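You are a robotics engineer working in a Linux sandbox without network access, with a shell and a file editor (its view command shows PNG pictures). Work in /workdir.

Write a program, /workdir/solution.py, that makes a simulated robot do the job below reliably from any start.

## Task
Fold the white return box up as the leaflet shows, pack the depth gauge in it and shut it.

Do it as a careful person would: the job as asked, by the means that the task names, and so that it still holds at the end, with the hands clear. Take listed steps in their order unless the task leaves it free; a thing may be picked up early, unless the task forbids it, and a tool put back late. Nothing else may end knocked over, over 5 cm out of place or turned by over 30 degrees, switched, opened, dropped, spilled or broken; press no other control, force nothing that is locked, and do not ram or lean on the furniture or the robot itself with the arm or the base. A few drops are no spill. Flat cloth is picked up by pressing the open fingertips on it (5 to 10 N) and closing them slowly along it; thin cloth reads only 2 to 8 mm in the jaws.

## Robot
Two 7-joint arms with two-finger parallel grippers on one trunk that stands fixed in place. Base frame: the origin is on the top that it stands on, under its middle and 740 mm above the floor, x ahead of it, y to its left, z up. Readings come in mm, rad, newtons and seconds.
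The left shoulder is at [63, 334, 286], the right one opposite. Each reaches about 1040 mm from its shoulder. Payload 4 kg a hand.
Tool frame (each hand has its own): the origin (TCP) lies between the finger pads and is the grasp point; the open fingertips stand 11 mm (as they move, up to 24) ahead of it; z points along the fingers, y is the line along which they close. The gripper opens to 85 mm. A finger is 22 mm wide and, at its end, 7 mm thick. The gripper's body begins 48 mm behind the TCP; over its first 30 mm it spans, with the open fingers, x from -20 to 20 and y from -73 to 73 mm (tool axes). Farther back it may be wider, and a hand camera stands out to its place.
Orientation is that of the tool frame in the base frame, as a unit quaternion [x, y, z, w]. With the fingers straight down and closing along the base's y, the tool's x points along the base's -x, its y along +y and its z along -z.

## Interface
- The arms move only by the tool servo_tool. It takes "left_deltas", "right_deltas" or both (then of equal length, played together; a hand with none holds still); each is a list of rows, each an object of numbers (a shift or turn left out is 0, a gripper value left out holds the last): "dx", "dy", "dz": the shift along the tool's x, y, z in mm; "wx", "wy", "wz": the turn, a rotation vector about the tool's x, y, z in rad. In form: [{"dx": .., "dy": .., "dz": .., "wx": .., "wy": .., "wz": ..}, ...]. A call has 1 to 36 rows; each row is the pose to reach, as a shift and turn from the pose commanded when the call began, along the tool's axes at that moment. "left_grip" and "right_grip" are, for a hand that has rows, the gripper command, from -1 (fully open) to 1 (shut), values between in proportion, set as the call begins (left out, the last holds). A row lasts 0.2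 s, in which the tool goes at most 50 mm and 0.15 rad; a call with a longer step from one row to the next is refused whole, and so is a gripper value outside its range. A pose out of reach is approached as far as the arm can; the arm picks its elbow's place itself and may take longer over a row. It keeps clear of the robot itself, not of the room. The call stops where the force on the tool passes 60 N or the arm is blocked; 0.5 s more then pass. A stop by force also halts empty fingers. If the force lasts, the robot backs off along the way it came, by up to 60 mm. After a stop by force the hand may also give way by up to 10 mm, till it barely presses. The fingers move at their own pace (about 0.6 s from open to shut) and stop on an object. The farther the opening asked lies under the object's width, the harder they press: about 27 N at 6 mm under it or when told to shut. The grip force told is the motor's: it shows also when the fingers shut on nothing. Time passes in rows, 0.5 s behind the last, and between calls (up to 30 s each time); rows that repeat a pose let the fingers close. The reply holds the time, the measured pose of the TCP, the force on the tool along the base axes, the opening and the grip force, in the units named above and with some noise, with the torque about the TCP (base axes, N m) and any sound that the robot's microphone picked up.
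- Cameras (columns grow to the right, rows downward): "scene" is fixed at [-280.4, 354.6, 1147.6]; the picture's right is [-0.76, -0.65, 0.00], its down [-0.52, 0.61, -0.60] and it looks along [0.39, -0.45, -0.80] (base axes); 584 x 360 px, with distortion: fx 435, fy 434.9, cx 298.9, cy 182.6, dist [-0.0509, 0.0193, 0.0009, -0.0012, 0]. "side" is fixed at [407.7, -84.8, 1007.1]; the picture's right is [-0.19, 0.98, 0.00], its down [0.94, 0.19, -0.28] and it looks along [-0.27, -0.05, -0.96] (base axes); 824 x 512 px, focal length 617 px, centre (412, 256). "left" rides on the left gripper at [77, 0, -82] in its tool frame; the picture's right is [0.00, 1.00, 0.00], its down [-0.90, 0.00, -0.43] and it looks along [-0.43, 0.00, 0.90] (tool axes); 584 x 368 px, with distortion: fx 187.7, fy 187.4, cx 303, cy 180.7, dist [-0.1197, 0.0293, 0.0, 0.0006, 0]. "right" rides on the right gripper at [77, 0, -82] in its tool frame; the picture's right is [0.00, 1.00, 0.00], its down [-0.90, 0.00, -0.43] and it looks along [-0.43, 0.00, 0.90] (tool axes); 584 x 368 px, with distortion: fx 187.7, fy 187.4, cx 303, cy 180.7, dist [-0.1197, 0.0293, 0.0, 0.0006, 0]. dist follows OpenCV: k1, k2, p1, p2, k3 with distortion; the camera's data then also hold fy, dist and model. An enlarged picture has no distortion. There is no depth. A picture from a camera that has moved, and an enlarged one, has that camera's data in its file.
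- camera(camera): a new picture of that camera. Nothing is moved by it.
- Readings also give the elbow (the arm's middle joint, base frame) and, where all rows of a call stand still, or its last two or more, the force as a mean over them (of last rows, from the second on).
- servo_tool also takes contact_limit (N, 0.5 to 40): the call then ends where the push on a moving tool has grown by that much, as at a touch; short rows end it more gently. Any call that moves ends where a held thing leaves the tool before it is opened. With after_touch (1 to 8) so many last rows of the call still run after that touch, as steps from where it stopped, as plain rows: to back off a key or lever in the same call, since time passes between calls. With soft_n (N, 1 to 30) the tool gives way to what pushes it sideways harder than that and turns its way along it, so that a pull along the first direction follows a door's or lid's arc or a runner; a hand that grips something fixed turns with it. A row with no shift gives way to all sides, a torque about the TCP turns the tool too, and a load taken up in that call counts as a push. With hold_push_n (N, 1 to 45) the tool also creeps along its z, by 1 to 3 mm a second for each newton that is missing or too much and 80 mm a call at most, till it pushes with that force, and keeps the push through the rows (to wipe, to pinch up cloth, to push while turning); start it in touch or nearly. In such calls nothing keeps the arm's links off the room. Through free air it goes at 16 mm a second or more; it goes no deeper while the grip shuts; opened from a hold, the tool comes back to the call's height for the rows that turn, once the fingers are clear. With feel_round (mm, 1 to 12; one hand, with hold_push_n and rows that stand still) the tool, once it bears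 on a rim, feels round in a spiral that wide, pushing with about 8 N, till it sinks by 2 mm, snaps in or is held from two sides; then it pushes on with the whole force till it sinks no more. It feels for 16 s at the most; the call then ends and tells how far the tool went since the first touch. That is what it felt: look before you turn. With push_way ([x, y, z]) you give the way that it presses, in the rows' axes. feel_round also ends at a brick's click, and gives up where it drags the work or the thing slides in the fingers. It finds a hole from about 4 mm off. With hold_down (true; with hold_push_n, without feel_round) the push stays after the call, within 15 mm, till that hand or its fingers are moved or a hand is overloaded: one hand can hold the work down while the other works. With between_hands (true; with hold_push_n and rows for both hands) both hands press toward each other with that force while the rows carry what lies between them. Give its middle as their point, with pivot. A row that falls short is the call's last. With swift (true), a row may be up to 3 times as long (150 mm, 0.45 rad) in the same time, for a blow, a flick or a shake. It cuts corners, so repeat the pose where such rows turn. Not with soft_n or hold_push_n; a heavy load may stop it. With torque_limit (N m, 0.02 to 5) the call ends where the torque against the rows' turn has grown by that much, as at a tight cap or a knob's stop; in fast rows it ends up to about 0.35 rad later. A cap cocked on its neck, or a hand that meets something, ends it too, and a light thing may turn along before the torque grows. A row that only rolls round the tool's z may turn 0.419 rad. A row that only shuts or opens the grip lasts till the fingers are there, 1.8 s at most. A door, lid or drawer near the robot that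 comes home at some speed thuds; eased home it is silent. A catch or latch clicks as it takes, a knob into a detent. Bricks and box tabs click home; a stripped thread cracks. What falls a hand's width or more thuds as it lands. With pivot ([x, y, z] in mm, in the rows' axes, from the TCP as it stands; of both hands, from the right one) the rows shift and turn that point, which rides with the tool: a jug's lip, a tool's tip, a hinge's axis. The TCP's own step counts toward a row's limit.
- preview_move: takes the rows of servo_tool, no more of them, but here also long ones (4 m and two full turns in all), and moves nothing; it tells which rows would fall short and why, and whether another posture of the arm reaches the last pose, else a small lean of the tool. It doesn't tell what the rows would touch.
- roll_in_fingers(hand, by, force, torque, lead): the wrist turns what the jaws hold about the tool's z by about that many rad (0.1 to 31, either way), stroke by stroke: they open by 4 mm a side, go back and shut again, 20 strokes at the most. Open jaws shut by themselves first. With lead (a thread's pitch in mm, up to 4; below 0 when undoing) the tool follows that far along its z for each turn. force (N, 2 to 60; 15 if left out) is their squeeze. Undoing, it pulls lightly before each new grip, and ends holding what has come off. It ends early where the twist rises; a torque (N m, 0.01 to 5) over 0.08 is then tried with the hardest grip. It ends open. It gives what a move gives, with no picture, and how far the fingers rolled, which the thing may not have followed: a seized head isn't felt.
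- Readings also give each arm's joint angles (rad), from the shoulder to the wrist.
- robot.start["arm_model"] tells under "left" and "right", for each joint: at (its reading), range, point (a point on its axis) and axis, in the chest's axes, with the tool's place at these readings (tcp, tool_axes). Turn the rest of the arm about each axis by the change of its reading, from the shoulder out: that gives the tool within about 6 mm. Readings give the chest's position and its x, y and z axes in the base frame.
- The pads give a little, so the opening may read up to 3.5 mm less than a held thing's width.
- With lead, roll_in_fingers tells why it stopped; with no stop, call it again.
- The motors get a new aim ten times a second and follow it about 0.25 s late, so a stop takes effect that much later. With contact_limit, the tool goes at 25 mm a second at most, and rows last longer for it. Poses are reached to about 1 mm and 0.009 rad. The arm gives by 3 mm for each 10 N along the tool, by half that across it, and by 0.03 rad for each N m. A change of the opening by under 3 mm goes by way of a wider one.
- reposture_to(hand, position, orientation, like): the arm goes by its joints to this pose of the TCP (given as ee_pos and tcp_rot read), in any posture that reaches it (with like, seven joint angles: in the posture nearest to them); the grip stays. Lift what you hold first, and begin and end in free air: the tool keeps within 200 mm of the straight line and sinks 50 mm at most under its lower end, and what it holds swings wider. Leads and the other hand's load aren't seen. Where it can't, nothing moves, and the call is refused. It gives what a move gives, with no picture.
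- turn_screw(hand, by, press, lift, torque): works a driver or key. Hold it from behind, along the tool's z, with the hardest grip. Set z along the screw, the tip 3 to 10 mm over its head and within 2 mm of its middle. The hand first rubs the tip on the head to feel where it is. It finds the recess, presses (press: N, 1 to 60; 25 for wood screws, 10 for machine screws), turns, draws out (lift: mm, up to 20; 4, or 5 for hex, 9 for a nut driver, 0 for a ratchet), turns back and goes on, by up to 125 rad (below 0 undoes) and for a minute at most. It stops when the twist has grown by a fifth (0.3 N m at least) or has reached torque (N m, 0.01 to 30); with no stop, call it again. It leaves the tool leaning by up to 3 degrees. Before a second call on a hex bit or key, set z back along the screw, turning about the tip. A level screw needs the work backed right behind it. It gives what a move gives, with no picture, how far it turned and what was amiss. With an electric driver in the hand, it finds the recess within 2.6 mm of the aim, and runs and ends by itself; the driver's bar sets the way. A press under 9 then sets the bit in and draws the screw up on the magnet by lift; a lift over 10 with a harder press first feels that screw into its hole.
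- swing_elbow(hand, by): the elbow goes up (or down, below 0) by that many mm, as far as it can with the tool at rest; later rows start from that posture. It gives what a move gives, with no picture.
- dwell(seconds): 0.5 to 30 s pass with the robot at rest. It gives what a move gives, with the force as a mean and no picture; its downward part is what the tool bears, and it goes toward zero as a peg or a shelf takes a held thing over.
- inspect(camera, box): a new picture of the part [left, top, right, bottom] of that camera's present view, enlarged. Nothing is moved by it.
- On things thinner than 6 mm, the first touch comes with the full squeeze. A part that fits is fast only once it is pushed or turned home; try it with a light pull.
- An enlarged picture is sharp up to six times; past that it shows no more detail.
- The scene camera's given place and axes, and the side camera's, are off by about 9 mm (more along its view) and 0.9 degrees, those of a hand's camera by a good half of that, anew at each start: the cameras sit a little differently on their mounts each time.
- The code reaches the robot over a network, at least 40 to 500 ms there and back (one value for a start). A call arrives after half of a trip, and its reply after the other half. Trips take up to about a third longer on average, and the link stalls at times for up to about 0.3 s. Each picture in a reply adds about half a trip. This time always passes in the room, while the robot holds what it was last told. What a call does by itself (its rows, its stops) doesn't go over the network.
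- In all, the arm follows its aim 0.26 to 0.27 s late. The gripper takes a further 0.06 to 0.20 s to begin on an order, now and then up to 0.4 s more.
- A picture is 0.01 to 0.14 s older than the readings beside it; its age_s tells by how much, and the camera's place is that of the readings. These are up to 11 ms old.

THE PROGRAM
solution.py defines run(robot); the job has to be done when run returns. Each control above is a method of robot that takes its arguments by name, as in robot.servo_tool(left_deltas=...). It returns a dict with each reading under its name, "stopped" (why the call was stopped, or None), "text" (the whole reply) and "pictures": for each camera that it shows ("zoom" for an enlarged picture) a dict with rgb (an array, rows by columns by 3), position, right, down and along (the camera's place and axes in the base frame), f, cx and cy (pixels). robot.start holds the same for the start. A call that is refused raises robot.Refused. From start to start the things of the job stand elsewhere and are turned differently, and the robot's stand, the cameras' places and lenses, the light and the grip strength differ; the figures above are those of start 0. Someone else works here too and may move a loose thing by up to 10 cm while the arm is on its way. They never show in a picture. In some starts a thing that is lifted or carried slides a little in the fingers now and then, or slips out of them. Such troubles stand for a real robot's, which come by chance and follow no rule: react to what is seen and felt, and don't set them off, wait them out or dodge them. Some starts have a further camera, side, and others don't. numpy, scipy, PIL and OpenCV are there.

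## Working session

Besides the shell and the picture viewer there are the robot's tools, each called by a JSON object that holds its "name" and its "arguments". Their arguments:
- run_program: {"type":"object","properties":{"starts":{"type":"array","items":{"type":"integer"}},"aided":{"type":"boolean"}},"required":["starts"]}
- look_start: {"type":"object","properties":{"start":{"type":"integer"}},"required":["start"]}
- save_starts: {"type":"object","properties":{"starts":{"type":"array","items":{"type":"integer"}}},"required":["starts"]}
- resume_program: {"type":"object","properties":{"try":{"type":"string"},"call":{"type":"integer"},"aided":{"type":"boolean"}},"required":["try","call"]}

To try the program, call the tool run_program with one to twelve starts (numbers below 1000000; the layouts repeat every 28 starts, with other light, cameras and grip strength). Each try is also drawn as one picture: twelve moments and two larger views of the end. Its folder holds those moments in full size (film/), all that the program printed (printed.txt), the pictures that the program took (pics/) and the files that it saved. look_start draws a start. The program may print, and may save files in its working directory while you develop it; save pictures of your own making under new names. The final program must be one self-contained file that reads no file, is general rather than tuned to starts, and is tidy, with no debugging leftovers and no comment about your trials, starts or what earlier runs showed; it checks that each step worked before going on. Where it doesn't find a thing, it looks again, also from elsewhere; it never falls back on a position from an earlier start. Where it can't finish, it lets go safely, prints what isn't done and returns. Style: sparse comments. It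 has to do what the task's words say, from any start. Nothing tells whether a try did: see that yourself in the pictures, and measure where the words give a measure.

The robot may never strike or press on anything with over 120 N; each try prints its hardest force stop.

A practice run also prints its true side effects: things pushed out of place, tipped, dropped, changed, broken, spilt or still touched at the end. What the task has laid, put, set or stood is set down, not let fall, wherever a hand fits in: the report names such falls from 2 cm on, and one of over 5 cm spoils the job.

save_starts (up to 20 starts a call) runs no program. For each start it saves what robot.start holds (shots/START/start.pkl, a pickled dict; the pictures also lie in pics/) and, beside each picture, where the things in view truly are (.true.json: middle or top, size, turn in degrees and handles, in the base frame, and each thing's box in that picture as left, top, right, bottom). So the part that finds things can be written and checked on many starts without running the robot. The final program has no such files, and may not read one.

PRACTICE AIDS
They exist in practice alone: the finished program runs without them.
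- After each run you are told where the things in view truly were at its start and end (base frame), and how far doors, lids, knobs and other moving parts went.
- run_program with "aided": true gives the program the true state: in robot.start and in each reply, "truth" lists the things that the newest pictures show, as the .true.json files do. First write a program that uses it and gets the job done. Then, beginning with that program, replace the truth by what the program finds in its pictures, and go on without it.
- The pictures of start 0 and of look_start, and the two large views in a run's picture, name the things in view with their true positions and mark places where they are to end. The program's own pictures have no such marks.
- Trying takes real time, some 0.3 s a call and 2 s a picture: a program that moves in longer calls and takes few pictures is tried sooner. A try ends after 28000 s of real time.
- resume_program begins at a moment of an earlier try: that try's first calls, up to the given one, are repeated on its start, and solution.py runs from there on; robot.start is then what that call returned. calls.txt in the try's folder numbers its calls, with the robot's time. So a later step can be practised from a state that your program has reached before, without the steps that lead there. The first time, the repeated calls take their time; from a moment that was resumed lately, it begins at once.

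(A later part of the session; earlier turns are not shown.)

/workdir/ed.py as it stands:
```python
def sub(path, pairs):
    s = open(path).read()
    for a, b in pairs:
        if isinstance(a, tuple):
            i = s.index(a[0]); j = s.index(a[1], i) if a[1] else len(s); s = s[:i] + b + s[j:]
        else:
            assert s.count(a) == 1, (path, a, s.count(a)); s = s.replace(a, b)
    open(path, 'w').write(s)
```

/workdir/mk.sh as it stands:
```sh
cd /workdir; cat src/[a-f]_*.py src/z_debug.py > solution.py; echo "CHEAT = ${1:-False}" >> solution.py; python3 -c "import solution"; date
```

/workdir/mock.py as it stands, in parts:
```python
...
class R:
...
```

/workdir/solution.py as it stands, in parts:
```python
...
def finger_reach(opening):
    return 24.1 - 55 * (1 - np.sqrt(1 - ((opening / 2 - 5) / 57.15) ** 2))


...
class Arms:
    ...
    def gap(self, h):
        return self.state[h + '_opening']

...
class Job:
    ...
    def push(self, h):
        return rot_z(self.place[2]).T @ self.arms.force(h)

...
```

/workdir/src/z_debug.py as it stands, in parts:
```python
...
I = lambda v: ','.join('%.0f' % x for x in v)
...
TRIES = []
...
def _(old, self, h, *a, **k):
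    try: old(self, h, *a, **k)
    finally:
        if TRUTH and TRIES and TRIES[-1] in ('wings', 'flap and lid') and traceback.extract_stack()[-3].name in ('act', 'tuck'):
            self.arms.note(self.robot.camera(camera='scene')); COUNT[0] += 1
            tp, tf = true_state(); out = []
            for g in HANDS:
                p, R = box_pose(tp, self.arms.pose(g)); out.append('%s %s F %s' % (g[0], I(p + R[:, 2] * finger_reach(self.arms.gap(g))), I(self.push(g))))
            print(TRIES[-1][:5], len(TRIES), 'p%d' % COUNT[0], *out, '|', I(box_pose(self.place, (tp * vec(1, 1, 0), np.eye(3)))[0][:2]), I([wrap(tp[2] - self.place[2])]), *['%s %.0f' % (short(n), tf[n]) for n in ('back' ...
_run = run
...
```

```bash
cd /workdir && python3 - <<'EOF'
from ed import sub
sub('src/z_debug.py', [
("TRIES[-1] in ('wings', 'flap and lid')", "TRIES[-1] in ('wings', 'flap and lid', 'inner wall')"),
("""out.append('%s %s F %s' % (g[0], I(p + R[:, 2] * finger_reach(self.arms.gap(g))), I(self.push(g))))""", """out.append('%s %s o%.0f F %s' % (g[0], I(p + R[:, 2] * finger_reach(self.arms.gap(g))), self.arms.gap(g), I(self.push(g))))"""),
("for n in ('back', 'lid', 'flap', 'left wing', 'right wing', 'left side', 'right side')]", "for n in (('front', 'top', 'inner', 'left front ear', 'right front ear') if TRIES[-1] == 'inner wall' else ('back', 'lid', 'flap', 'left wing', 'right wing')) + ('left side', 'right side')]"),
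])
EOF
cat mk.sh; bash mk.sh; tail -2 solution.py; (OMP_NUM_THREADS=1 timeout 500 python3 mock.py 16 15 > /tmp/a.txt 2>&1 & OMP_NUM_THREADS=1 timeout 500 python3 mock.py 22 7 > /tmp/b.txt 2>&1; wait); cat /tmp/a.txt /tmp/b.txt
```

```text
cd /workdir; cat src/[a-f]_*.py src/z_debug.py > solution.py; echo "CHEAT = ${1:-False}" >> solution.py; python3 -c "import solution"; date
CHEAT = True
CHEAT = False
The box is folded, packed and shut.
16 >[340,420,10] >[300,360,50] 0r 1l 2l >[340,480,-80] 3l >[320,520,-130] >[320,500,-200] >[380,440,-230] 4l 5l 6l >[240,460,-140] 7l 8r >[280,420,-80] >[300,400,-70] >[280,300,-50] 9l >[320,400,10] 10l 11l 12l (l pillar8@70,120,36 -30 bear) G[321,395,-170] >[280,220,50] >[200,80,120] >[220,60,130] >[200,60,150] 13r 14r | sim 916 cpu 129
The box is folded, packed and shut.
15 0l >[200,-40,-260] 1l (r pillar10@64,172,215 -20 travel) (r pillar10@64,172,215 -20 pick_gauge) (r pillar11@64,172,110 -20 pick_gauge) (r pillar11@64,172,52 -20 pick_gauge) (r pillar11@64,172,22 -20 pick_gauge) (r pillar11@64,172,34 -20 bear) G[50,-600,-180] >[140,-160,-360] 2l >[160,0,-270] >[140,160,-180] 3r >[100,180,-260] >[80,160,-270] 4r 5r >[120,140,-280] 6r >[160,40,-190] >[160,0,-200] 7l (r pillar12@114,-56,215 -30 travel) (l pillar8@97,54,215 -60 travel) >[140,100,-80] >[160,20,10] >[160,0,20] 8r (l pillar12@74,119,215 -20 travel) >[100,160,90] >[80,180,100] 9l >[160,40,40] >[160,80,-30] 10l (l pillar11@11,87,234 -30 travel) >[140,160,-100] 11r 12r G[135,161,80] >[160,80,-120] 13r (l near -10 go) 14r | sim 1094 cpu 114
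The box is folded, packed and shut.
22 0l >[100,-180,180] >[200,-80,310] 1r G[200,-550,270] >[140,-160,360] 2l >[200,-60,290] >[140,160,180] 3r >[100,180,100] >[80,160,90] 4r 5r >[120,140,80] 6r >[140,180,210] >[120,160,220] 7l 8l >[220,120,190] 9r >[220,-100,190] >[200,-160,210] 10r 11r >[220,-100,190] 12r G[219,-95,10] >[200,-40,300] 13l 14l | sim 1050 cpu 111
The box is folded, packed and shut.
7 G[400,-700,180] >[260,-240,-170] >[340,-320,-210] 0r 1l 2r >[340,-320,-80] >[340,-420,-30] 3r 4r 5r 6r 7l 8r >[340,-280,-110] 9r >[380,-380,-220] 10r 11r 12r G[383,-376,140] 13r 14r | sim 779 cpu 101
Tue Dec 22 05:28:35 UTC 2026
```

{"name": "run_program", "arguments": {"starts": [0,27,15,22,7,8,14,6,3,10,12,18], "aided": true}}

```text
start 0: the program ran to its end; ended at 1606 s after 588 calls; force stops 0; side effects: none; picture: runs/072_start0/film.png
truly, at the start (base frame, mm): white return box middle [188.0, -146.0, 2.0], turned 67.0 degrees; depth gauge middle [163.0, 56.0, 10.0], turned -146.0 degrees; white return box inside top [186.0, -145.0, 3.0], turned 67.0 degrees; white return box right front ear middle [303.0, -86.0, 2.0], turned to -0.0 degrees (shut 90.0, open 0.0); white return box right side middle [228.0, -53.0, 2.0], turned to 0.0 degrees (shut 90.0, open 0.0); white return box inner wall middle [304.0, -196.0, 2.0], turned to 0.0 degrees (shut 90.0, open 0.0); white return box wall top middle [284.0, -187.0, 2.0], turned to -0.0 degrees (shut 90.0, open 0.0); white return box front wall middle [263.0, -178.0, 2.0], turned to -0.0 degrees (shut 90.0, open 0.0); white return box right back ear middle [154.0, -22.0, 2.0], turned to 0.0 degrees (shut 90.0, open 0.0); white return box left front ear middle [224.0, -271.0, 2.0],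 turned to -0.0 degrees (shut 90.0, open 0.0); white return box back wall middle [113.0, -114.0, 2.0], turned to -0.0 degrees (shut 90.0, open 0.0); white return box left side middle [148.0, -239.0, 2.0], turned to 0.0 degrees (shut 90.0, open 0.0); white return box right lid wing middle [77.0, 1.0, 2.0], turned to 0.0 degrees (shut 90.0, open 0.0); white return box lid middle [43.0, -84.0, 2.0], turned to -0.0 degrees (shut 90.0, open 0.0); white return box left back ear middle [74.0, -207.0, 2.0], turned to 0.0 degrees (shut 90.0, open 0.0)
truly, at the end (base frame, mm): white return box middle [265.0, -118.0, 63.0], turned 90.0 degrees; depth gauge middle [277.0, -87.0, 35.0], turned -89.0 degrees; white return box inside top [266.0, -118.0, 65.0], turned 90.0 degrees; white return box right lid wing middle [354.0, -34.0, 145.0], turned to 60.7 degrees (shut 90.0, open 0.0); white return box right back ear middle [283.0, -59.0, 123.0], turned to 85.6 degrees (shut 90.0, open 0.0); white return box right side middle [284.0, -36.0, 63.0], turned to 88.7 degrees (shut 90.0, open 0.0); white return box back wall middle [279.0, -118.0, 137.0], turned to 52.3 degrees (shut 90.0, open 0.0); white return box lid middle [351.0, -118.0, 157.0], turned to 30.2 degrees (shut 90.0, open 0.0); leaflet middle [-192.0, -295.0, 133.0], turned 94.0 degrees; white return box lid flap middle [414.0, -117.0, 152.0], turned to 67.5 degrees (shut 90.0, open 0.0); white return box left back ear middle [283.0, -177.0, 122.0], turned to 88.0 degrees (shut 90.0, open 0.0); white return box inner wall middle [285.0, -118.0, 8.0], turned to 92.2 degrees (shut 90.0, open 0.0); white return box wall top middle [305.0, -118.0, 5.0], turned to 88.5 degrees (shut 90.0, open 0.0); white return box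 left lid wing middle [355.0, -202.0, 145.0], turned to 59.9 degrees (shut 90.0, open 0.0); white return box front wall middle [285.0, -118.0, 2.0], turned to 89.3 degrees (shut 90.0, open 0.0); white return box left side middle [285.0, -199.0, 63.0], turned to 91.9 degrees (shut 90.0, open 0.0)
truly, parts that move: white return box right front ear turns from 90 (shut) to 0 (open) degrees: -0 at the start, -21.6 to 149.5 on the way, 89.5 at the end; white return box right side turns from 90 (shut) to 0 (open) degrees: 0 at the start, 0 to 144.1 on the way, 88.7 at the end; white return box inner wall turns from 90 (shut) to 0 (open) degrees: 0 at the start, 0 to 107.6 on the way, 92.2 at the end; white return box wall top turns from 90 (shut) to 0 (open) degrees: -0 at the start, -0 to 136.5 on the way, 88.5 at the end; white return box front wall turns from 90 (shut) to 0 (open) degrees: -0 at the start, -0.1 to 90.8 on the way, 89.3 at the end; white return box right back ear turns from 90 (shut) to 0 (open) degrees: 0 at the start, -21.5 to 152.5 on the way, 85.6 at the end; white return box left front ear turns from 90 (shut) to 0 (open) degrees: -0 at the start, -50.1 to 149.7 on the way, 89.5 at the end; white return box back wall turns from 90 (shut) to 0 (open) degrees: -0 at the start, -0.2 to 90.7 on the way, 52.3 at the end
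fe -25/82 lbe -25/84 
  L21   rfe -25/-7 lfe 82/85 lbe 84/85 
3 RIGHT EARS t516 296,-36,156 l0 r6
  L22   rfe -25/-7 
  L23n   rfe -25/-7 
  L24   rfe 80/82 rbe 83/84 
4 TOP t578 296,-36,156 l1 r8
  L27   top 76/74 
5 FRONT WALL t656 295,-38,156 l1 r7
  L30  [ 0.   1.8 -0.4] top 70/67 fro 44/43 
  > 296,-162,30 off 
   elbow l 77 -> 47 1.6s
  > 297,-200,10 off 
6 INNER WALL t784 297,-200,10 r6 r20
   stop row 4 (right hand): the held thing left the tool 0,-1,2 0,-1,1 do act
   heard click, click
  L37   inn 96/99 top 82/80 fro 89/89 
7 LEFT WING t851 299,-201,10 l0 r27
  L40   lw 55/58 
8 RIGHT WING t914 301,-201,10 l2 r29
   REACH ['left hand out of reach, approached as far as the arm can: row 2 (row 2: the arm would meet the other arm; short by 37.0 mm and 0.0 rad)']
   REACH ['left hand out of reach, approached as far as the arm can: row 1']
   elbow l 121 -> 120 1.1s
  L43  [-0.3  1.7 -0.1] rw 58/61 
9 FLAP t987 301,-201,10 l1 r21
  L46   fla 64/68 
10 LID OFF THE TABLE t1053 302,-204,11 l3 r17
  L49  [0.2 2.  0.3] bac 23/26 
11 BACK WALL t1092 302,-203,10 l0 r10
   elbow l 104 -> 46 2.0s
  L52   bac 47/46 lid 14/14 
12 DEPTH GAUGE t1136 303,-203,11 r0 r24
  L53n  [ 0.2 -2.2  0.5] 
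  gauge 250,-485,90 -> 303,-211,191
  > 321,-138,100 off 
13 WINGS t1228 321,-138,100 l1 r26
  L58n FAILED [1.8 1.1 0.1] 
   stop row 6 (left hand): the held thing left the tool -1,2,0 0,-2,1 do act
  L59  [-6.2  2.1 -0.3] bac 55/49 rw 61/54 lid 22/26 lw 60/58 
13 WINGS t1291 340,-130,89 l1 r4
  L60  [-6.1  2.2 -0.8] 
wings: a wing stands on the wall
  L62 FAILED [ 5.3  0.5 13.5] bac 46/69 rw 61/82 lid 14/59 lw 61/65 tilt 26
  L63 FAILED [ 6.3  0.5 13.5] bac 46/69 rw 61/82 lid 14/59 lw 61/65 tilt 26
  L64   bac 49/44 rw 60/61 lid 22/29 lw 61/58 
  > 317,-137,99 off 
13 WINGS t1454 317,-137,99 l1 r21
   elbow l 78 -> 73 1.3s
  L67  [-2.5  0.7  0. ] 
wings: a wing stands on the wall
  L69 FAILED [53.8 -4.6  9.7] bac 46/31 rw 61/90 lid 14/26 lw 61/105 tilt 79
  L70 FAILED [52.8 -4.6  9.7] bac 46/31 rw 61/90 lid 14/26 lw 61/105 tilt 79
  L71  [-50.3 -43.3   0.8] bac 46/52 rw 61/61 lid 14/30 lw 61/60 tilt 89
  L72  [-50.5 -43.2   0.6] lid 15/30 tilt 89
   REACH ['right hand out of reach, approached as far as the arm can: row 7 (row 7: joint 4 at its end (1 is at the shoulder); short by 6.0 mm and 0.0 rad)']
wings: a pose was out of reach
  L73  [-74.6 -45.6   5.2] lid 15/30 tilt 89
Stopped: dev abort. Not done: wings, flap and lid.
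real 3212 cpu 369 elbows 16 [103.4  46.3   1.9]

start 27: the program ran to its end; ended at 1221 s after 543 calls; force stops 1, the hardest at 66 N; side effects: none; picture: runs/072_start27/film.png
truly, at the start (base frame, mm): white return box middle [241.0, -110.0, 2.0], turned 81.0 degrees; depth gauge middle [244.0, 254.0, 10.0], turned 22.0 degrees; white return box inside top [240.0, -110.0, 3.0], turned 81.0 degrees; white return box inner wall middle [366.0, -131.0, 2.0], turned to -0.0 degrees (shut 90.0, open 0.0); white return box wall top middle [344.0, -127.0, 2.0], turned to -0.0 degrees (shut 90.0, open 0.0); white return box left front ear middle [306.0, -223.0, 2.0], turned to -0.0 degrees (shut 90.0, open 0.0); white return box front wall middle [321.0, -123.0, 2.0], turned to -0.0 degrees (shut 90.0, open 0.0); white return box right front ear middle [339.0, -24.0, 2.0], turned to -0.0 degrees (shut 90.0, open 0.0); white return box left side middle [225.0, -210.0, 2.0], turned to 0.0 degrees (shut 90.0, open 0.0); white return box right side middle [257.0, -10.0, 2.0], turned to 0.0 degrees (shut 90.0, open 0.0)
truly, at the end (base frame, mm): white return box middle [273.0, -2.0, 2.0], turned -179.0 degrees; depth gauge middle [273.0, 3.0, 13.0], turned -179.0 degrees; white return box inside top [273.0, -4.0, 3.0], turned -179.0 degrees; white return box lid middle [273.0, -7.0, 39.0], turned to 90.8 degrees (shut 90.0, open 0.0); white return box wall top middle [271.0, 56.0, 41.0], turned to 83.4 degrees (shut 90.0, open 0.0); white return box lid flap middle [272.0, 49.0, 23.0], turned to 89.6 degrees (shut 90.0, open 0.0); white return box back wall middle [274.0, -64.0, 21.0], turned to 90.5 degrees (shut 90.0, open 0.0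); white return box inner wall middle [272.0, 52.0, 22.0], turned to 95.5 degrees (shut 90.0, open 0.0); white return box left lid wing middle [351.0, -3.0, 25.0], turned to 87.0 degrees (shut 90.0, open 0.0); white return box front wall middle [271.0, 59.0, 21.0], turned to 89.2 degrees (shut 90.0, open 0.0); white return box right lid wing middle [195.0, -7.0, 25.0], turned to 86.9 degrees (shut 90.0, open 0.0); white return box left back ear middle [334.0, -59.0, 21.0], turned to 89.9 degrees (shut 90.0, open 0.0); white return box right back ear middle [215.0, -62.0, 21.0], turned to 89.9 degrees (shut 90.0, open 0.0); white return box left side middle [355.0, 0.0, 21.0], turned to 89.3 degrees (shut 90.0, open 0.0); white return box right side middle [191.0, -5.0, 21.0], turned to 89.0 degrees (shut 90.0, open 0.0); white return box left front ear middle [329.0, 57.0, 21.0], turned to 89.5 degrees (shut 90.0, open 0.0)
truly, parts that move: white return box inner wall turns from 90 (shut) to 0 (open) degrees: -0 at the start, -1.5 to 109.8 on the way, 95.5 at the end; white return box wall top turns from 90 (shut) to 0 (open) degrees: -0 at the start, -0 to 139.8 on the way, 83.4 at the end; white return box left front ear turns from 90 (shut) to 0 (open) degrees: -0 at the start, -58.8 to 154.1 on the way, 89.5 at the end; white return box front wall turns from 90 (shut) to 0 (open) degrees: -0 at the start, -0.1 to 90.7 on the way, 89.2 at the end; white return box right front ear turns from 90 (shut) to 0 (open) degrees: -0 at the start, -71 to 150 on the way, 89.5 at the end; white return box left side turns from 90 (shut) to 0 (open) degrees: 0 at the start, 0 to 155.2 on the way, 89.3 at the end; white return box right side turns from 90 (shut) to 0 (open) degrees: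 0 at the start, 0 to 158.7 on the way, 89 at the end; white return box left back ear turns from 90 (shut) to 0 (open) degrees: 0 at the start, -58.8 to 149.8 on the way, 89.9 at the end
   stop row 5 (right hand): the force on the tool changed by as much as was asked; the  0,-0,-0 -1,-2,1 carry_gauge set_down
  gauge 240,244,24 -> 300,-500,-180
  > 261,33,61 off 1,-67,41
  > 263,106,31 off -17,-14,21
   elbow r 48 -> 48 0.9s
0 RIGHT SIDE t206 263,106,31 l0 r18
  L8   rs 82/82 
  > 259,-38,160 off 
1 LEFT SIDE t283 259,-38,160 l2 r20
  L13   ls 62/79 
1 LEFT SIDE t338 258,-37,160 l2 r20
  L14   ls 61/79 
  L15n   ls 62/79 
  L16   ls 84/86 
2 LEFT EARS t379 258,-37,160 l2 r18
  L19   lfe 96/84 lbe 80/82 
   stop row 7 (right hand): the force on the tool passed its limit at 66 N (the reading 0,-1,-4 -2,1,5 slide rise
  > 277,-22,42 off 
   stop row 2 (left hand): the arm was blocked (forearm on the other arm) 8,-7,-0 -8,5,1 slide travel
   elbow l 72 -> 76 0.8s
  > 276,39,10 off 
3 RIGHT EARS t481 276,39,10 r4 r16
   elbow l 115 -> 52 1.7s
   stop row 4 (left hand): the arm was blocked (arm near the other arm) -0,1,2 0,-0,-0 act lower
right ears: stopped in row 4 (left hand): the arm was blocked (arm near the other arm); the commanded pose is now the measured one
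  L26   rfe 96/82 rbe 0/-34 
3 RIGHT EARS t525 277,40,10 r4 r18
  L27   rfe 96/82 rbe 0/-34 
  L28n   rfe 96/82 rbe 0/-34 
  L29   rfe 82/82 rbe 82/80 
4 TOP t563 276,40,10 r5 r24
  L32   top 15/14 
4 TOP t628 276,41,9 r5 r26
  L35   top 66/75 
5 FRONT WALL t675 275,42,9 r5 r27
  L38   top 70/69 fro 43/44 
6 INNER WALL t722 275,44,9 r8 r22
   stop row 7 (right hand): the held thing left the tool -0,2,4 -0,-0,0 do act
   heard click, click
  L41   inn 94/98 top 93/81 fro 90/89 
7 LEFT WING t782 275,43,9 r3 r22
  L44   lw 57/59 
8 RIGHT WING t843 277,44,9 l1 r23
  L47   rw 54/58 
  > 260,41,-120 off 
  > 280,-20,-170 off 
9 FLAP t949 280,-20,-170 r3 r22
  L54   fla 68/70 
10 LID OFF THE TABLE t993 280,-18,-170 r5 r27
  L57   bac 23/23 
11 BACK WALL t1033 280,-18,-170 r5 r28
  L60   bac 46/46 lid 13/14 
12 DEPTH GAUGE t1078 280,-18,-170 r0 r30
   elbow r 70 -> 54 1.1s
  gauge 294,-497,180 -> 279,-14,190
13 WINGS t1133 278,-19,-170 r3 r10
  L65   bac 90/90 lw 85/86 rw 85/85 lid 54/53 
14 FLAP AND LID t1182 272,-7,-179 r5 r20
  L68  [-1.6 -0.7  0.1] bac 91/90 lid 93/91 fla 88/90 
The box is folded, packed and shut.
real 2534 cpu 259 elbows 14 [83.1 38.9  1.5]

start 15: the program ran to its end; ended at 981 s after 423 calls; force stops 0; side effects: none; picture: runs/072_start15/film.png
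truly, at the start (base frame, mm): white return box middle [89.0, -168.0, 2.0], turned 177.0 degrees; depth gauge middle [59.0, 173.0, 10.0], turned 70.0 degrees; white return box inside top [88.0, -170.0, 3.0], turned 177.0 degrees
truly, at the end (base frame, mm): white return box middle [117.0, 136.0, 2.0], turned 80.0 degrees; depth gauge middle [54.0, -598.0, 10.0], turned 179.0 degrees; white return box inside top [115.0, 136.0, 3.0], turned 80.0 degrees; white return box right back ear middle [66.0, 207.0, 23.0], turned to 79.7 degrees (shut 90.0, open 0.0); white return box inner wall middle [185.0, 124.0, 46.0], turned to 74.4 degrees (shut 90.0, open 0.0); white return box back wall middle [37.0, 150.0, 2.0], turned to 0.4 degrees (shut 90.0, open 0.0); white return box left back ear middle [23.0, 58.0, 19.0], turned to -21.1 degrees (shut 90.0, open 0.0); white return box left side middle [102.0, 52.0, 21.0], turned to 80.0 degrees (shut 90.0, open 0.0); white return box right side middle [131.0, 218.0, 21.0], turned to 84.0 degrees (shut 90.0, open 0.0); white return box wall top middle [202.0, 121.0, 35.0], turned to 32.5 degrees (shut 90.0, open 0.0); white return box left front ear middle [168.0, 64.0, 25.0], turned to 78.9 degrees (shut 90.0, open 0.0); white return box right front ear middle [188.0, 184.0, 23.0], turned to 82.0 degrees (shut 90.0, open 0.0); white return box front wall middle [190.0, 123.0, 17.0], turned to 51.1 degrees (shut 90.0, open 0.0); white return box lid middle [-38.0, 163.0, 2.0], turned to -0.5 degrees (shut 90.0, open 0.0); white return box left lid wing middle [-56.0, 73.0, 2.0], turned to 0.1 degrees (shut 90.0, open 0.0); white return box right lid wing middle [-25.0, 253.0, 2.0], turned to 0.4 degrees (shut 90.0, open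 0.0)
truly, parts that move: white return box left side turns from 90 (shut) to 0 (open) degrees: 0 at the start, 0 to 151.1 on the way, 80 at the end; white return box left back ear turns from 90 (shut) to 0 (open) degrees: 0 at the start, -44 to 0.1 on the way, -21.1 at the end; white return box left front ear turns from 90 (shut) to 0 (open) degrees: -0 at the start, -44 to 90 on the way, 78.9 at the end; white return box left lid wing turns from 90 (shut) to 0 (open) degrees: 0 at the start, 0 to 0.1 on the way, 0.1 at the end; white return box back wall turns from 90 (shut) to 0 (open) degrees: -0 at the start, -0 to 2.4 on the way, 0.4 at the end; white return box right side turns from 90 (shut) to 0 (open) degrees: 0 at the start, 0 to 159.4 on the way, 84 at the end; white return box front wall turns from 90 (shut) to 0 (open) degrees: -0 at the start, -0.1 to 90.8 on the way, 51.1 at the end; white return box right back ear turns from 90 (shut) to 0 (open) degrees: 0 at the start, -73.6 to 147 on the way, 79.7 at the end
ut of reach, approached as far as the arm can: row 8 (row 8: the arm would meet the other arm; short by 7.0 mm and 0.0 rad)']
left ears: a pose was out of reach
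  L21   lbe 82/-25 lfe 82/24 
  L22   lbe 82/-25 lfe 82/24 
   REACH ['right hand out of reach, approached as far as the arm can: row 13 (row 13: the arm would meet the other arm; short by 8.0 mm and 0.087 rad)']
crease of the top: a pose was out of reach
  L23 FAILED [ 23.2 -23.7  65.3] lbe 82/-25 lfe 82/24 
  L24   lbe 82/-25 lfe 82/24 
4 TOP t511 106,174,116 r3 r8
  L25   lbe 82/-25 lfe 82/24 
  L26n   lbe 82/-25 lfe 82/24 
  L27   lbe 82/-23 lfe 82/40 top 57/9 inn 0/71 
5 FRONT WALL t570 105,171,115 r3 r10
  L28   lbe 82/-23 lfe 82/40 top 57/9 inn 0/71 
  L29n  [-2.   0.8 -0.2] lbe 82/-23 lfe 82/40 top 57/9 inn 0/71 
   stop row 4 (left hand): the arm was blocked (arm near the other arm) -1,-0,4 -1,-1,0 act prise
front wall: stopped in row 4 (left hand): the arm was blocked (arm near the other arm); the commanded pose is now the measured one
  L30   lbe 82/-23 lfe 82/40 fro 0/0 top 61/9 inn 0/71 
5 FRONT WALL t606 105,171,115 r3 r10
   elbow r 83 -> 59 1.5s
  L31   lbe 82/-23 lfe 82/40 top 61/9 inn 0/71 
  L32n   lbe 82/-23 lfe 82/40 top 61/9 inn 0/71 
  L33  [ 2.2  2.  -0.2] lbe 82/-22 lfe 82/66 fro 35/35 top 75/9 inn 0/71 
   elbow r 72 -> 72 1.0s
  L34  [ 2.2  1.  -0.2] lbe 82/-22 lfe 82/66 top 75/9 inn 0/71 
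  L35  [ 2.3 -0.4  0.4] lbe 82/-21 lfe 82/62 top 75/9 inn 0/71 
  > 119,137,80 off 
6 INNER WALL t711 119,137,80 r7 r15
  L36   lbe 82/-21 lfe 82/62 top 75/9 inn 0/71 
  L37n  [0.3 2.1 0.6] lbe 82/-21 lfe 82/62 top 75/9 inn 0/71 
  L38   lbe 82/-21 fro 38/42 top 42/9 inn 39/71 
6 INNER WALL t778 117,137,80 r7 r15
  L39   lbe 82/-21 top 42/9 inn 39/71 
  L40n   lbe 82/-21 top 42/9 inn 39/71 
  L41   lbe 82/-21 fro 46/50 top 72/10 inn 14/74 
6 INNER WALL t849 118,136,80 r7 r15
   elbow r 87 -> 65 1.4s
  L42   lbe 82/-21 top 72/10 inn 14/74 
  L43n   lbe 82/-21 top 72/10 inn 14/74 
  L44   lbe 82/-21 fro 52/51 top 49/32 inn 33/74 
6 INNER WALL t914 118,135,80 r7 r14
  L45   lbe 82/-21 top 49/32 inn 33/74 
  L46n   lbe 82/-21 top 49/32 inn 33/74 
   stop row 9 (right hand): the held thing left the tool -0,-0,5 1,0,0 do act
  L47   lbe 82/-21 fro 51/51 top 40/32 inn -5/74 
Stopped: dev abort. Not done: inner wall, crease of the left wing, crease of the right wing, crease of the flap, lid off the table, back wall, depth gauge, wings, flap and lid.
real 2023 cpu 184 elbows 19 [98.3 43.5  1.8]

start 22: the program ran to its end; ended at 1690 s after 728 calls; force stops 0; side effects: none; picture: runs/072_start22/film.png
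truly, at the start (base frame, mm): white return box middle [93.0, -181.0, 2.0], turned 158.0 degrees; depth gauge middle [150.0, 147.0, 10.0], turned -38.0 degrees; white return box inside top [93.0, -183.0, 3.0], turned 158.0 degrees; white return box left front ear middle [218.0, -142.0, 2.0], turned to -0.0 degrees (shut 90.0, open 0.0)
truly, at the end (base frame, mm): white return box middle [178.0, -47.0, 2.0], turned -49.0 degrees; depth gauge middle [181.0, -47.0, 13.0], turned 130.0 degrees; white return box inside top [179.0, -45.0, 3.0], turned -49.0 degrees; white return box lid flap middle [153.0, -69.0, 108.0], turned to 68.9 degrees (shut 90.0, open 0.0); white return box lid middle [195.0, -32.0, 78.0], turned to 53.8 degrees (shut 90.0, open 0.0); white return box left lid wing middle [135.0, 20.0, 69.0], turned to 83.5 degrees (shut 90.0, open 0.0); white return box right lid wing middle [238.0, -99.0, 69.0], turned to 84.1 degrees (shut 90.0, open 0.0); white return box wall top middle [134.0, -85.0, 41.0], turned to 86.8 degrees (shut 90.0, open 0.0); white return box back wall middle [226.0, -5.0, 21.0], turned to 85.2 degrees (shut 90.0, open 0.0); white return box inner wall middle [137.0, -83.0, 22.0], turned to 92.2 degrees (shut 90.0, open 0.0); white return box left back ear middle [183.0, 37.0, 21.0], turned to 89.0 degrees (shut 90.0, open 0.0); white return box front wall middle [131.0, -87.0, 21.0], turned to 89.2 degrees (shut 90.0, open 0.0); white return box left side middle [124.0, 15.0, 21.0], turned to 88.6 degrees (shut 90.0, open 0.0); white return box right side middle [232.0, -108.0, 21.0], turned to 88.9 degrees (shut 90.0, open 0.0); white return box left front ear middle [96.0, -41.0, 22.0], turned to 89.5 degrees (shut 90.0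, open 0.0); white return box right front ear middle [172.0, -128.0, 21.0], turned to 89.5 degrees (shut 90.0, open 0.0)
truly, parts that move: white return box left front ear turns from 90 (shut) to 0 (open) degrees: -0 at the start, -72.6 to 148.4 on the way, 89.5 at the end; white return box left side turns from 90 (shut) to 0 (open) degrees: 0 at the start, 0 to 159 on the way, 88.6 at the end; white return box left back ear turns from 90 (shut) to 0 (open) degrees: 0 at the start, -72.6 to 147.5 on the way, 89 at the end; white return box front wall turns from 90 (shut) to 0 (open) degrees: -0 at the start, -0 to 90.7 on the way, 89.2 at the end; white return box wall top turns from 90 (shut) to 0 (open) degrees: -0 at the start, -0 to 139.2 on the way, 86.8 at the end; white return box inner wall turns from 90 (shut) to 0 (open) degrees: 0 at the start, 0 to 110.1 on the way, 92.2 at the end; white return box left lid wing turns from 90 (shut) to 0 (open) degrees: 0 at the start, 0 to 118.4 on the way, 83.5 at the end; white return box back wall turns from 90 (shut) to 0 (open) degrees: -0 at the start, -0.3 to 90.7 on the way, 85.2 at the end
 65/66 
  > 243,-258,-10 off 
  > 202,-182,-61 off 
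  > 202,-218,-160 off 
6 INNER WALL t872 202,-218,-160 l4 r29
   stop row 6 (left hand): the held thing left the tool -1,1,4 1,-1,5 do act
   heard click, click
  L49   fro 86/89 top 95/80 inn 96/99 
  > 99,-158,-90 off 
7 LEFT WING t966 99,-158,-90 l1 r21
  L54   lw 62/63 
  > 158,-156,-60 off 
  L57  [-2.9  0.1 -0.3] 
  > 122,-160,-40 off 
8 RIGHT WING t1064 122,-160,-40 r3 r27
  L61   rw 64/65 
  > 221,-156,-0 off 
9 FLAP t1146 221,-156,-0 l1 r22
  L66   fla 69/69 
  L68  [-2.3  0.6  0.5] 
  > 198,-160,-110 off 
   elbow l 62 -> 54 2.0s
  > 200,-160,-150 off 
10 LID OFF THE TABLE t1255 200,-160,-150 r5 r18
   elbow l 118 -> 78 1.4s
  L73   bac 24/24 
11 BACK WALL t1291 200,-159,-150 r3 r11
  L76   bac 54/46 lid 4/14 
12 DEPTH GAUGE t1337 202,-160,-149 l0 r29
  L77n  [-3.2  1.  -0.2] 
  gauge 203,197,0 -> 196,-155,30
  > 200,-37,-60 off 
13 WINGS t1428 200,-37,-60 l0 r5
  L82n  [ 3.4  0.9 -0.1] 
  L83  [ 1.5  2.7 -0.5] lw 64/63 bac 53/49 lid 26/30 rw 90/65 
  L84  [-2.   1.1 -0.1] rw 90/65 
  L85  [-3.2  0.1  0. ] rw 90/65 
  > 195,-42,-59 off 
13 WINGS t1527 195,-42,-59 l0 r5
  L86   rw 90/65 
  L87n   rw 90/65 
  L88  [-1.8  1.3 -0.1] lw 85/83 bac 84/85 lid 55/53 rw 76/84 
14 FLAP AND LID t1580 180,-43,-49 l2 r-27
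   REACH ['right hand out of reach, approached as far as the arm can: row 2 (row 2: joint 4 at its end (1 is at the shoulder); short by 7.0 mm and 0.0 rad)']
flap and lid: a pose was out of reach
  L90   bac 87/86 lid 53/53 fla 68/69 
14 FLAP AND LID t1622 180,-43,-49 l2 r-28
   elbow r 288 -> 52 2.2s
   REACH ['right hand out of reach, approached as far as the arm can: row 3 (row 3: the arm would meet the other arm; short by 7.0 mm and 0.0 rad)']
flap and lid: a pose was out of reach
  L92   bac 86/87 lid 54/54 fla 67/69 
14 FLAP AND LID t1645 180,-43,-49 l2 r-27
   elbow r 235 -> 229 2.7s
   REACH ['right hand out of reach, approached as far as the arm can: row 2 (row 2: the arm would meet the other arm; short by 4.0 mm and 0.0 rad)']
flap and lid: a pose was out of reach
  L94   bac 84/84 lid 54/53 fla 68/69 
14 FLAP AND LID t1667 179,-44,-49 l2 r-28
   elbow r 290 -> 62 2.1s
   REACH ['right hand out of reach, approached as far as the arm can: row 3 (row 3: the arm would meet the other arm; short by 6.0 mm and 0.0 rad)']
flap and lid: a pose was out of reach
  L96   bac 85/85 lid 55/54 fla 68/69 
Stopped: dev abort. Not done: flap and lid.
real 3306 cpu 338 elbows 20 [110.8  50.6   1.7]

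start 7: the program ran to its end; ended at 1447 s after 679 calls; force stops 0; side effects: none; picture: runs/072_start7/film.png
truly, at the start (base frame, mm): white return box middle [190.0, -243.0, 2.0], turned -68.0 degrees; depth gauge middle [268.0, -431.0, 10.0], turned -139.0 degrees; white return box inside top [192.0, -243.0, 3.0], turned -68.0 degrees; leaflet middle [365.0, 59.0, 133.0], turned -42.0 degrees; white return box left lid wing middle [305.0, -100.0, 2.0], turned to 0.0 degrees (shut 90.0, open 0.0); white return box lid flap middle [403.0, -159.0, 2.0], turned to 0.0 degrees (shut 90.0, open 0.0); white return box lid middle [336.0, -186.0, 2.0], turned to -0.0 degrees (shut 90.0, open 0.0); white return box left back ear middle [228.0, -120.0, 2.0], turned to 0.0 degrees (shut 90.0, open 0.0); white return box back wall middle [266.0, -213.0, 2.0], turned to -0.0 degrees (shut 90.0, open 0.0); white return box right lid wing middle [372.0, -269.0, 2.0], turned to 0.0 degrees (shut 90.0, open 0.0); white return box left side middle [153.0, -149.0, 2.0], turned to 0.0 degrees (shut 90.0, open 0.0); white return box right back ear middle [302.0, -308.0, 2.0], turned to 0.0 degrees (shut 90.0, open 0.0); white return box right side middle [227.0, -337.0, 2.0], turned to 0.0 degrees (shut 90.0, open 0.0)
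truly, at the end (base frame, mm): white return box middle [431.0, -321.0, 2.0], turned 180.0 degrees; depth gauge middle [464.0, -326.0, 13.0], turned 1.0 degrees; white return box inside top [431.0, -322.0, 3.0], turned 180.0 degrees; white return box lid flap middle [430.0, -406.0, 151.0], turned to 66.8 degrees (shut 90.0, open 0.0); white return box right lid wing middle [343.0, -403.0, 91.0], turned to 41.9 degrees (shut 90.0, open 0.0); white return box lid middle [430.0, -413.0, 88.0], turned to 33.8 degrees (shut 90.0, open 0.0); white return box left lid wing middle [515.0, -402.0, 91.0], turned to 58.8 degrees (shut 90.0, open 0.0); white return box right side middle [350.0, -320.0, 21.0], turned to 92.0 degrees (shut 90.0, open 0.0); white return box right back ear middle [372.0, -379.0, 20.0], turned to 88.0 degrees (shut 90.0, open 0.0); white return box right front ear middle [375.0, -262.0, 20.0], turned to 89.5 degrees (shut 90.0, open 0.0); white return box wall top middle [431.0, -262.0, 40.0], turned to 91.8 degrees (shut 90.0, open 0.0); white return box back wall middle [430.0, -395.0, 17.0], turned to 50.2 degrees (shut 90.0, open 0.0); white return box left back ear middle [490.0, -381.0, 21.0], turned to 86.0 degrees (shut 90.0, open 0.0); white return box inner wall middle [431.0, -266.0, 21.0], turned to 87.1 degrees (shut 90.0, open 0.0); white return box front wall middle [431.0, -259.0, 21.0], turned to 89.2 degrees (shut 90.0, open 0.0); white return box left side middle [513.0, -321.0, 21.0], turned to 89.5 degrees (shut 90.0, open 0.0)
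truly, parts that move: white return box left lid wing turns from 90 (shut) to 0 (open) degrees: 0 at the start, 0 to 110.9 on the way, 58.8 at the end; white return box lid flap turns from 90 (shut) to 0 (open) degrees: 0 at the start, 0 to 125.3 on the way, 66.8 at the end; white return box lid turns from 90 (shut) to 0 (open) degrees: -0 at the start, -0.5 to 62.9 on the way, 33.8 at the end; white return box left back ear turns from 90 (shut) to 0 (open) degrees: 0 at the start, -54.4 to 147.8 on the way, 86 at the end; white return box back wall turns from 90 (shut) to 0 (open) degrees: -0 at the start, -0.2 to 90.8 on the way, 50.2 at the end; white return box right lid wing turns from 90 (shut) to 0 (open) degrees: 0 at the start, 0 to 111.4 on the way, 41.9 at the end; white return box left side turns from 90 (shut) to 0 (open) degrees: 0 at the start, -0.1 to 154 on the way, 89.5 at the end; white return box right back ear turns from 90 (shut) to 0 (open) degrees: 0 at the start, -32.8 to 153 on the way, 88 at the end
-310,172 r5 r22
  L10   ls 63/77 
0 LEFT SIDE t225 333,-309,173 r5 r18
  L11   ls 62/77 
  L12n   ls 63/77 
  L13   ls 88/86 
  > 321,-281,150 off 
1 RIGHT SIDE t296 321,-281,150 l0 r30
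   elbow l 72 -> 59 1.0s
  L18   rs 78/79 
2 LEFT EARS t342 323,-284,151 r3 r29
  L21   lbe 80/80 lfe 94/82 
   elbow r 51 -> 51 0.9s
  gauge 397,-647,180 -> 550,-700,180
  L22  [ 2.4 -1.1 -0.4] 
  > 362,-296,51 off 
  > 358,-401,-1 off 
  > 404,-422,-20 off 
3 RIGHT EARS t501 404,-422,-20 r5 r28
  L31   rbe 83/83 rfe 83/82 
4 TOP t546 404,-423,-20 r4 r27
   elbow r 72 -> 46 1.4s
  L34  [-0.8 -1.8 -0.4] top 7/8 
4 TOP t604 406,-423,-20 r4 r26
   elbow r 48 -> 48 0.0s
  L37   top 65/74 
5 FRONT WALL t653 408,-422,-20 r4 r25
   elbow r 46 -> 46 0.0s
  L40  [-0.1 -2.6  0.4] fro 42/40 top 69/70 
6 INNER WALL t702 408,-423,-21 r7 r28
  L42n  [-0.  -2.5  0.6] 
   stop row 6 (right hand): the held thing left the tool 0,0,2 -0,2,3 do act
   heard click, click
  L43  [-0.1 -2.  -0.1] fro 88/89 top 82/81 inn 96/97 
7 LEFT WING t754 409,-423,-20 l2 r29
  L46   lw 5/2 
7 LEFT WING t809 414,-424,-19 l2 r28
  L49   lw 55/59 
8 RIGHT WING t849 417,-426,-18 r3 r29
  L52   rw 57/59 
  > 422,-382,20 off 
  > 401,-259,70 off 
9 FLAP t951 401,-259,70 l0 r30
  L57  [-0.4 -2.3 -0.8] 
  L59  [-0.9 -1.5 -0.7] fla 65/67 
10 LID OFF THE TABLE t993 402,-262,69 l2 r21
  L62   bac 16/17 
11 BACK WALL t1024 402,-264,75 l2 r24
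  L65   lid 13/14 bac 46/46 
12 DEPTH GAUGE t1064 401,-264,74 r1 r30
   stop row 13 (right hand): the force on the tool changed by as much as was asked; the -0,0,0 0,-0,-1 carry_gauge set_down
  gauge 556,-697,190 -> 407,-265,255
13 WINGS t1116 401,-264,75 l1 r20
  L69n  [ 2.5  1.9 -0.1] 
  L70   lw 62/59 lid 25/24 bac 49/49 rw 67/48 
  L71   rw 67/48 
  L72   rw 67/48 
  > 399,-381,140 off 
13 WINGS t1225 399,-381,140 r2 r27
  L73   rw 67/48 
  L74n  [ 1.9 -0.6 -0.3] rw 67/48 
wings: a wing stands on the wall
  L75  [ 0.3 -2.   0.1] lw 69/59 lid 30/30 bac 51/50 rw 34/35 
  L76  [-0.4 -3.  -0.2] 
  > 405,-375,141 off 5,5,1
13 WINGS t1316 405,-375,141 r2 r27
  L78  [ 0.9 -2.7  0.5] 
  L79n  [ 1.9 -3.5 -0.5] 
wings: a wing stands on the wall
  L80  [ 0.8 -1.9  0.1] lw 63/59 lid 32/32 bac 51/50 rw 38/37 
  L81  [ 1.3 -3.3 -0.2] 
  L82  [ 0.6 -2.3 -0. ] 
  > 403,-378,-220 off 
13 WINGS t1406 403,-378,-220 r2 r28
wings: a wing stands on the wall
  L85   lw 63/59 lid 34/34 bac 51/50 rw 41/42 
Stopped: dev abort. Not done: wings, flap and lid.
real 3184 cpu 310 elbows 14 [65.6 36.9  1.3]

start 8: the program ran to its end; ended at 1508 s after 660 calls; force stops 0; side effects: none; picture: runs/072_start8/film.png
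truly, at the start (base frame, mm): white return box middle [192.0, 88.0, 2.0], turned -13.0 degrees; depth gauge middle [314.0, -98.0, 10.0], turned -61.0 degrees; white return box inside top [193.0, 90.0, 3.0], turned -13.0 degrees; leaflet middle [519.0, 96.0, 133.0], turned -94.0 degrees; white return box right front ear middle [273.0, -14.0, 2.0], turned to -0.0 degrees (shut 90.0, open 0.0); white return box right side middle [291.0, 66.0, 2.0], turned to 0.0 degrees (shut 90.0, open 0.0); white return box right back ear middle [308.0, 145.0, 2.0], turned to 0.0 degrees (shut 90.0, open 0.0); white return box inner wall middle [165.0, -35.0, 2.0], turned to 0.0 degrees (shut 90.0, open 0.0); white return box wall top middle [169.0, -13.0, 2.0], turned to -0.0 degrees (shut 90.0, open 0.0); white return box front wall middle [174.0, 9.0, 2.0], turned to -0.0 degrees (shut 90.0, open 0.0); white return box right lid wing middle [317.0, 224.0, 2.0], turned to 0.0 degrees (shut 90.0, open 0.0); white return box lid flap middle [243.0, 312.0, 2.0], turned to 0.0 degrees (shut 90.0, open 0.0); white return box lid middle [227.0, 242.0, 2.0], turned to -0.0 degrees (shut 90.0, open 0.0); white return box back wall middle [210.0, 168.0, 2.0], turned to -0.0 degrees (shut 90.0, open 0.0)
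truly, at the end (base frame, mm): white return box middle [430.0, -266.0, 2.0], turned 66.0 degrees; depth gauge middle [419.0, -263.0, 13.0], turned -110.0 degrees; white return box inside top [429.0, -266.0, 3.0], turned 66.0 degrees; white return box lid flap middle [344.0, -228.0, 150.0], turned to 68.1 degrees (shut 90.0, open 0.0); white return box left lid wing middle [318.0, -308.0, 91.0], turned to 59.9 degrees (shut 90.0, open 0.0); white return box right lid wing middle [386.0, -155.0, 92.0], turned to 62.6 degrees (shut 90.0, open 0.0); white return box lid middle [341.0, -226.0, 87.0], turned to 30.2 degrees (shut 90.0, open 0.0); white return box left side middle [397.0, -340.0, 21.0], turned to 90.6 degrees (shut 90.0, open 0.0); white return box left back ear middle [352.0, -296.0, 21.0], turned to 86.9 degrees (shut 90.0, open 0.0); white return box right back ear middle [400.0, -187.0, 21.0], turned to 85.2 degrees (shut 90.0, open 0.0); white return box left front ear middle [460.0, -342.0, 21.0], turned to 89.5 degrees (shut 90.0, open 0.0); white return box back wall middle [362.0, -236.0, 16.0], turned to 49.3 degrees (shut 90.0, open 0.0); white return box right side middle [464.0, -191.0, 21.0], turned to 88.6 degrees (shut 90.0, open 0.0); white return box wall top middle [484.0, -290.0, 41.0], turned to 86.7 degrees (shut 90.0, open 0.0); white return box inner wall middle [480.0, -289.0, 22.0], turned to 92.3 degrees (shut 90.0, open 0.0); white return box right front ear middle [507.0, -237.0, 22.0], turned to 89.5 degrees (shut 90.0, open 0.0)
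truly, parts that move: white return box right front ear turns from 90 (shut) to 0 (open) degrees: -0 at the start, -53.1 to 149.4 on the way, 89.5 at the end; white return box right side turns from 90 (shut) to 0 (open) degrees: 0 at the start, -0.1 to 153.7 on the way, 88.6 at the end; white return box right back ear turns from 90 (shut) to 0 (open) degrees: 0 at the start, -53 to 151.9 on the way, 85.2 at the end; white return box inner wall turns from 90 (shut) to 0 (open) degrees: 0 at the start, 0 to 109.6 on the way, 92.3 at the end; white return box wall top turns from 90 (shut) to 0 (open) degrees: -0 at the start, -0.1 to 139.3 on the way, 86.7 at the end; white return box front wall turns from 90 (shut) to 0 (open) degrees: -0 at the start, -0 to 90.7 on the way, 89.2 at the end; white return box right lid wing turns from 90 (shut) to 0 (open) degrees: 0 at the start, 0 to 117.2 on the way, 62.6 at the end; white return box lid flap turns from 90 (shut) to 0 (open) degrees: 0 at the start, -0.1 to 127.5 on the way, 68.1 at the end
left hand): the force on the tool changed by as much as was asked; the c -1,0,2 -1,-1,-0 carry_gauge set_down
  gauge 304,-100,300 -> 300,450,270
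   elbow l 196 -> 49 2.5s
  > 195,-44,-5 off -25,76,-25
  > 244,-195,20 off -56,25,-50
   stop row 3 (left hand): the held thing left the tool -0,-1,4 -0,-1,0 slide rise
  L6 FAILED [78.1  3.9 56.9] 
  > 242,-302,83 off -78,-2,-57
  > 262,-326,112 off -38,-6,-28
   stop row 3 (right hand): the held thing left the tool 0,-1,1 -1,0,-0 slide rise
  L11  [0.5 2.5 0.1] 
  > 315,-308,133 off -5,-8,-7
0 LEFT SIDE t257 315,-308,133 r3 r17
   elbow r 86 -> 51 1.5s
  L15   ls 86/82 
1 RIGHT SIDE t304 316,-311,133 l0 r22
   elbow r 62 -> 62 1.0s
  L18   rs 79/81 
2 LEFT EARS t353 317,-314,134 r3 r14
   elbow r 55 -> 55 1.0s
  L21   lbe 80/82 lfe 84/82 
  > 356,-318,50 off 
  > 361,-382,-20 off 
3 RIGHT EARS t469 361,-382,-20 r5 r28
  L28   rfe 82/81 rbe 80/82 
4 TOP t515 364,-384,-20 r4 r29
  L31  [0.7 1.5 0.1] top 71/74 
5 FRONT WALL t575 368,-382,-21 r4 r29
  L32  [-1.4 -3.5  0.2] 
  L33n  [-2.3 -3.7  0. ] 
  L34   top 72/75 fro 40/36 
6 INNER WALL t627 370,-382,-22 r7 r28
   stop row 5 (right hand): the held thing left the tool -0,1,2 0,0,2 do act
   heard click, click
  L37   inn 96/98 top 82/81 fro 87/89 
7 LEFT WING t696 371,-380,-22 l2 r29
  L40   lw 8/8 
7 LEFT WING t757 374,-382,-21 l2 r29
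  L43   lw 57/60 
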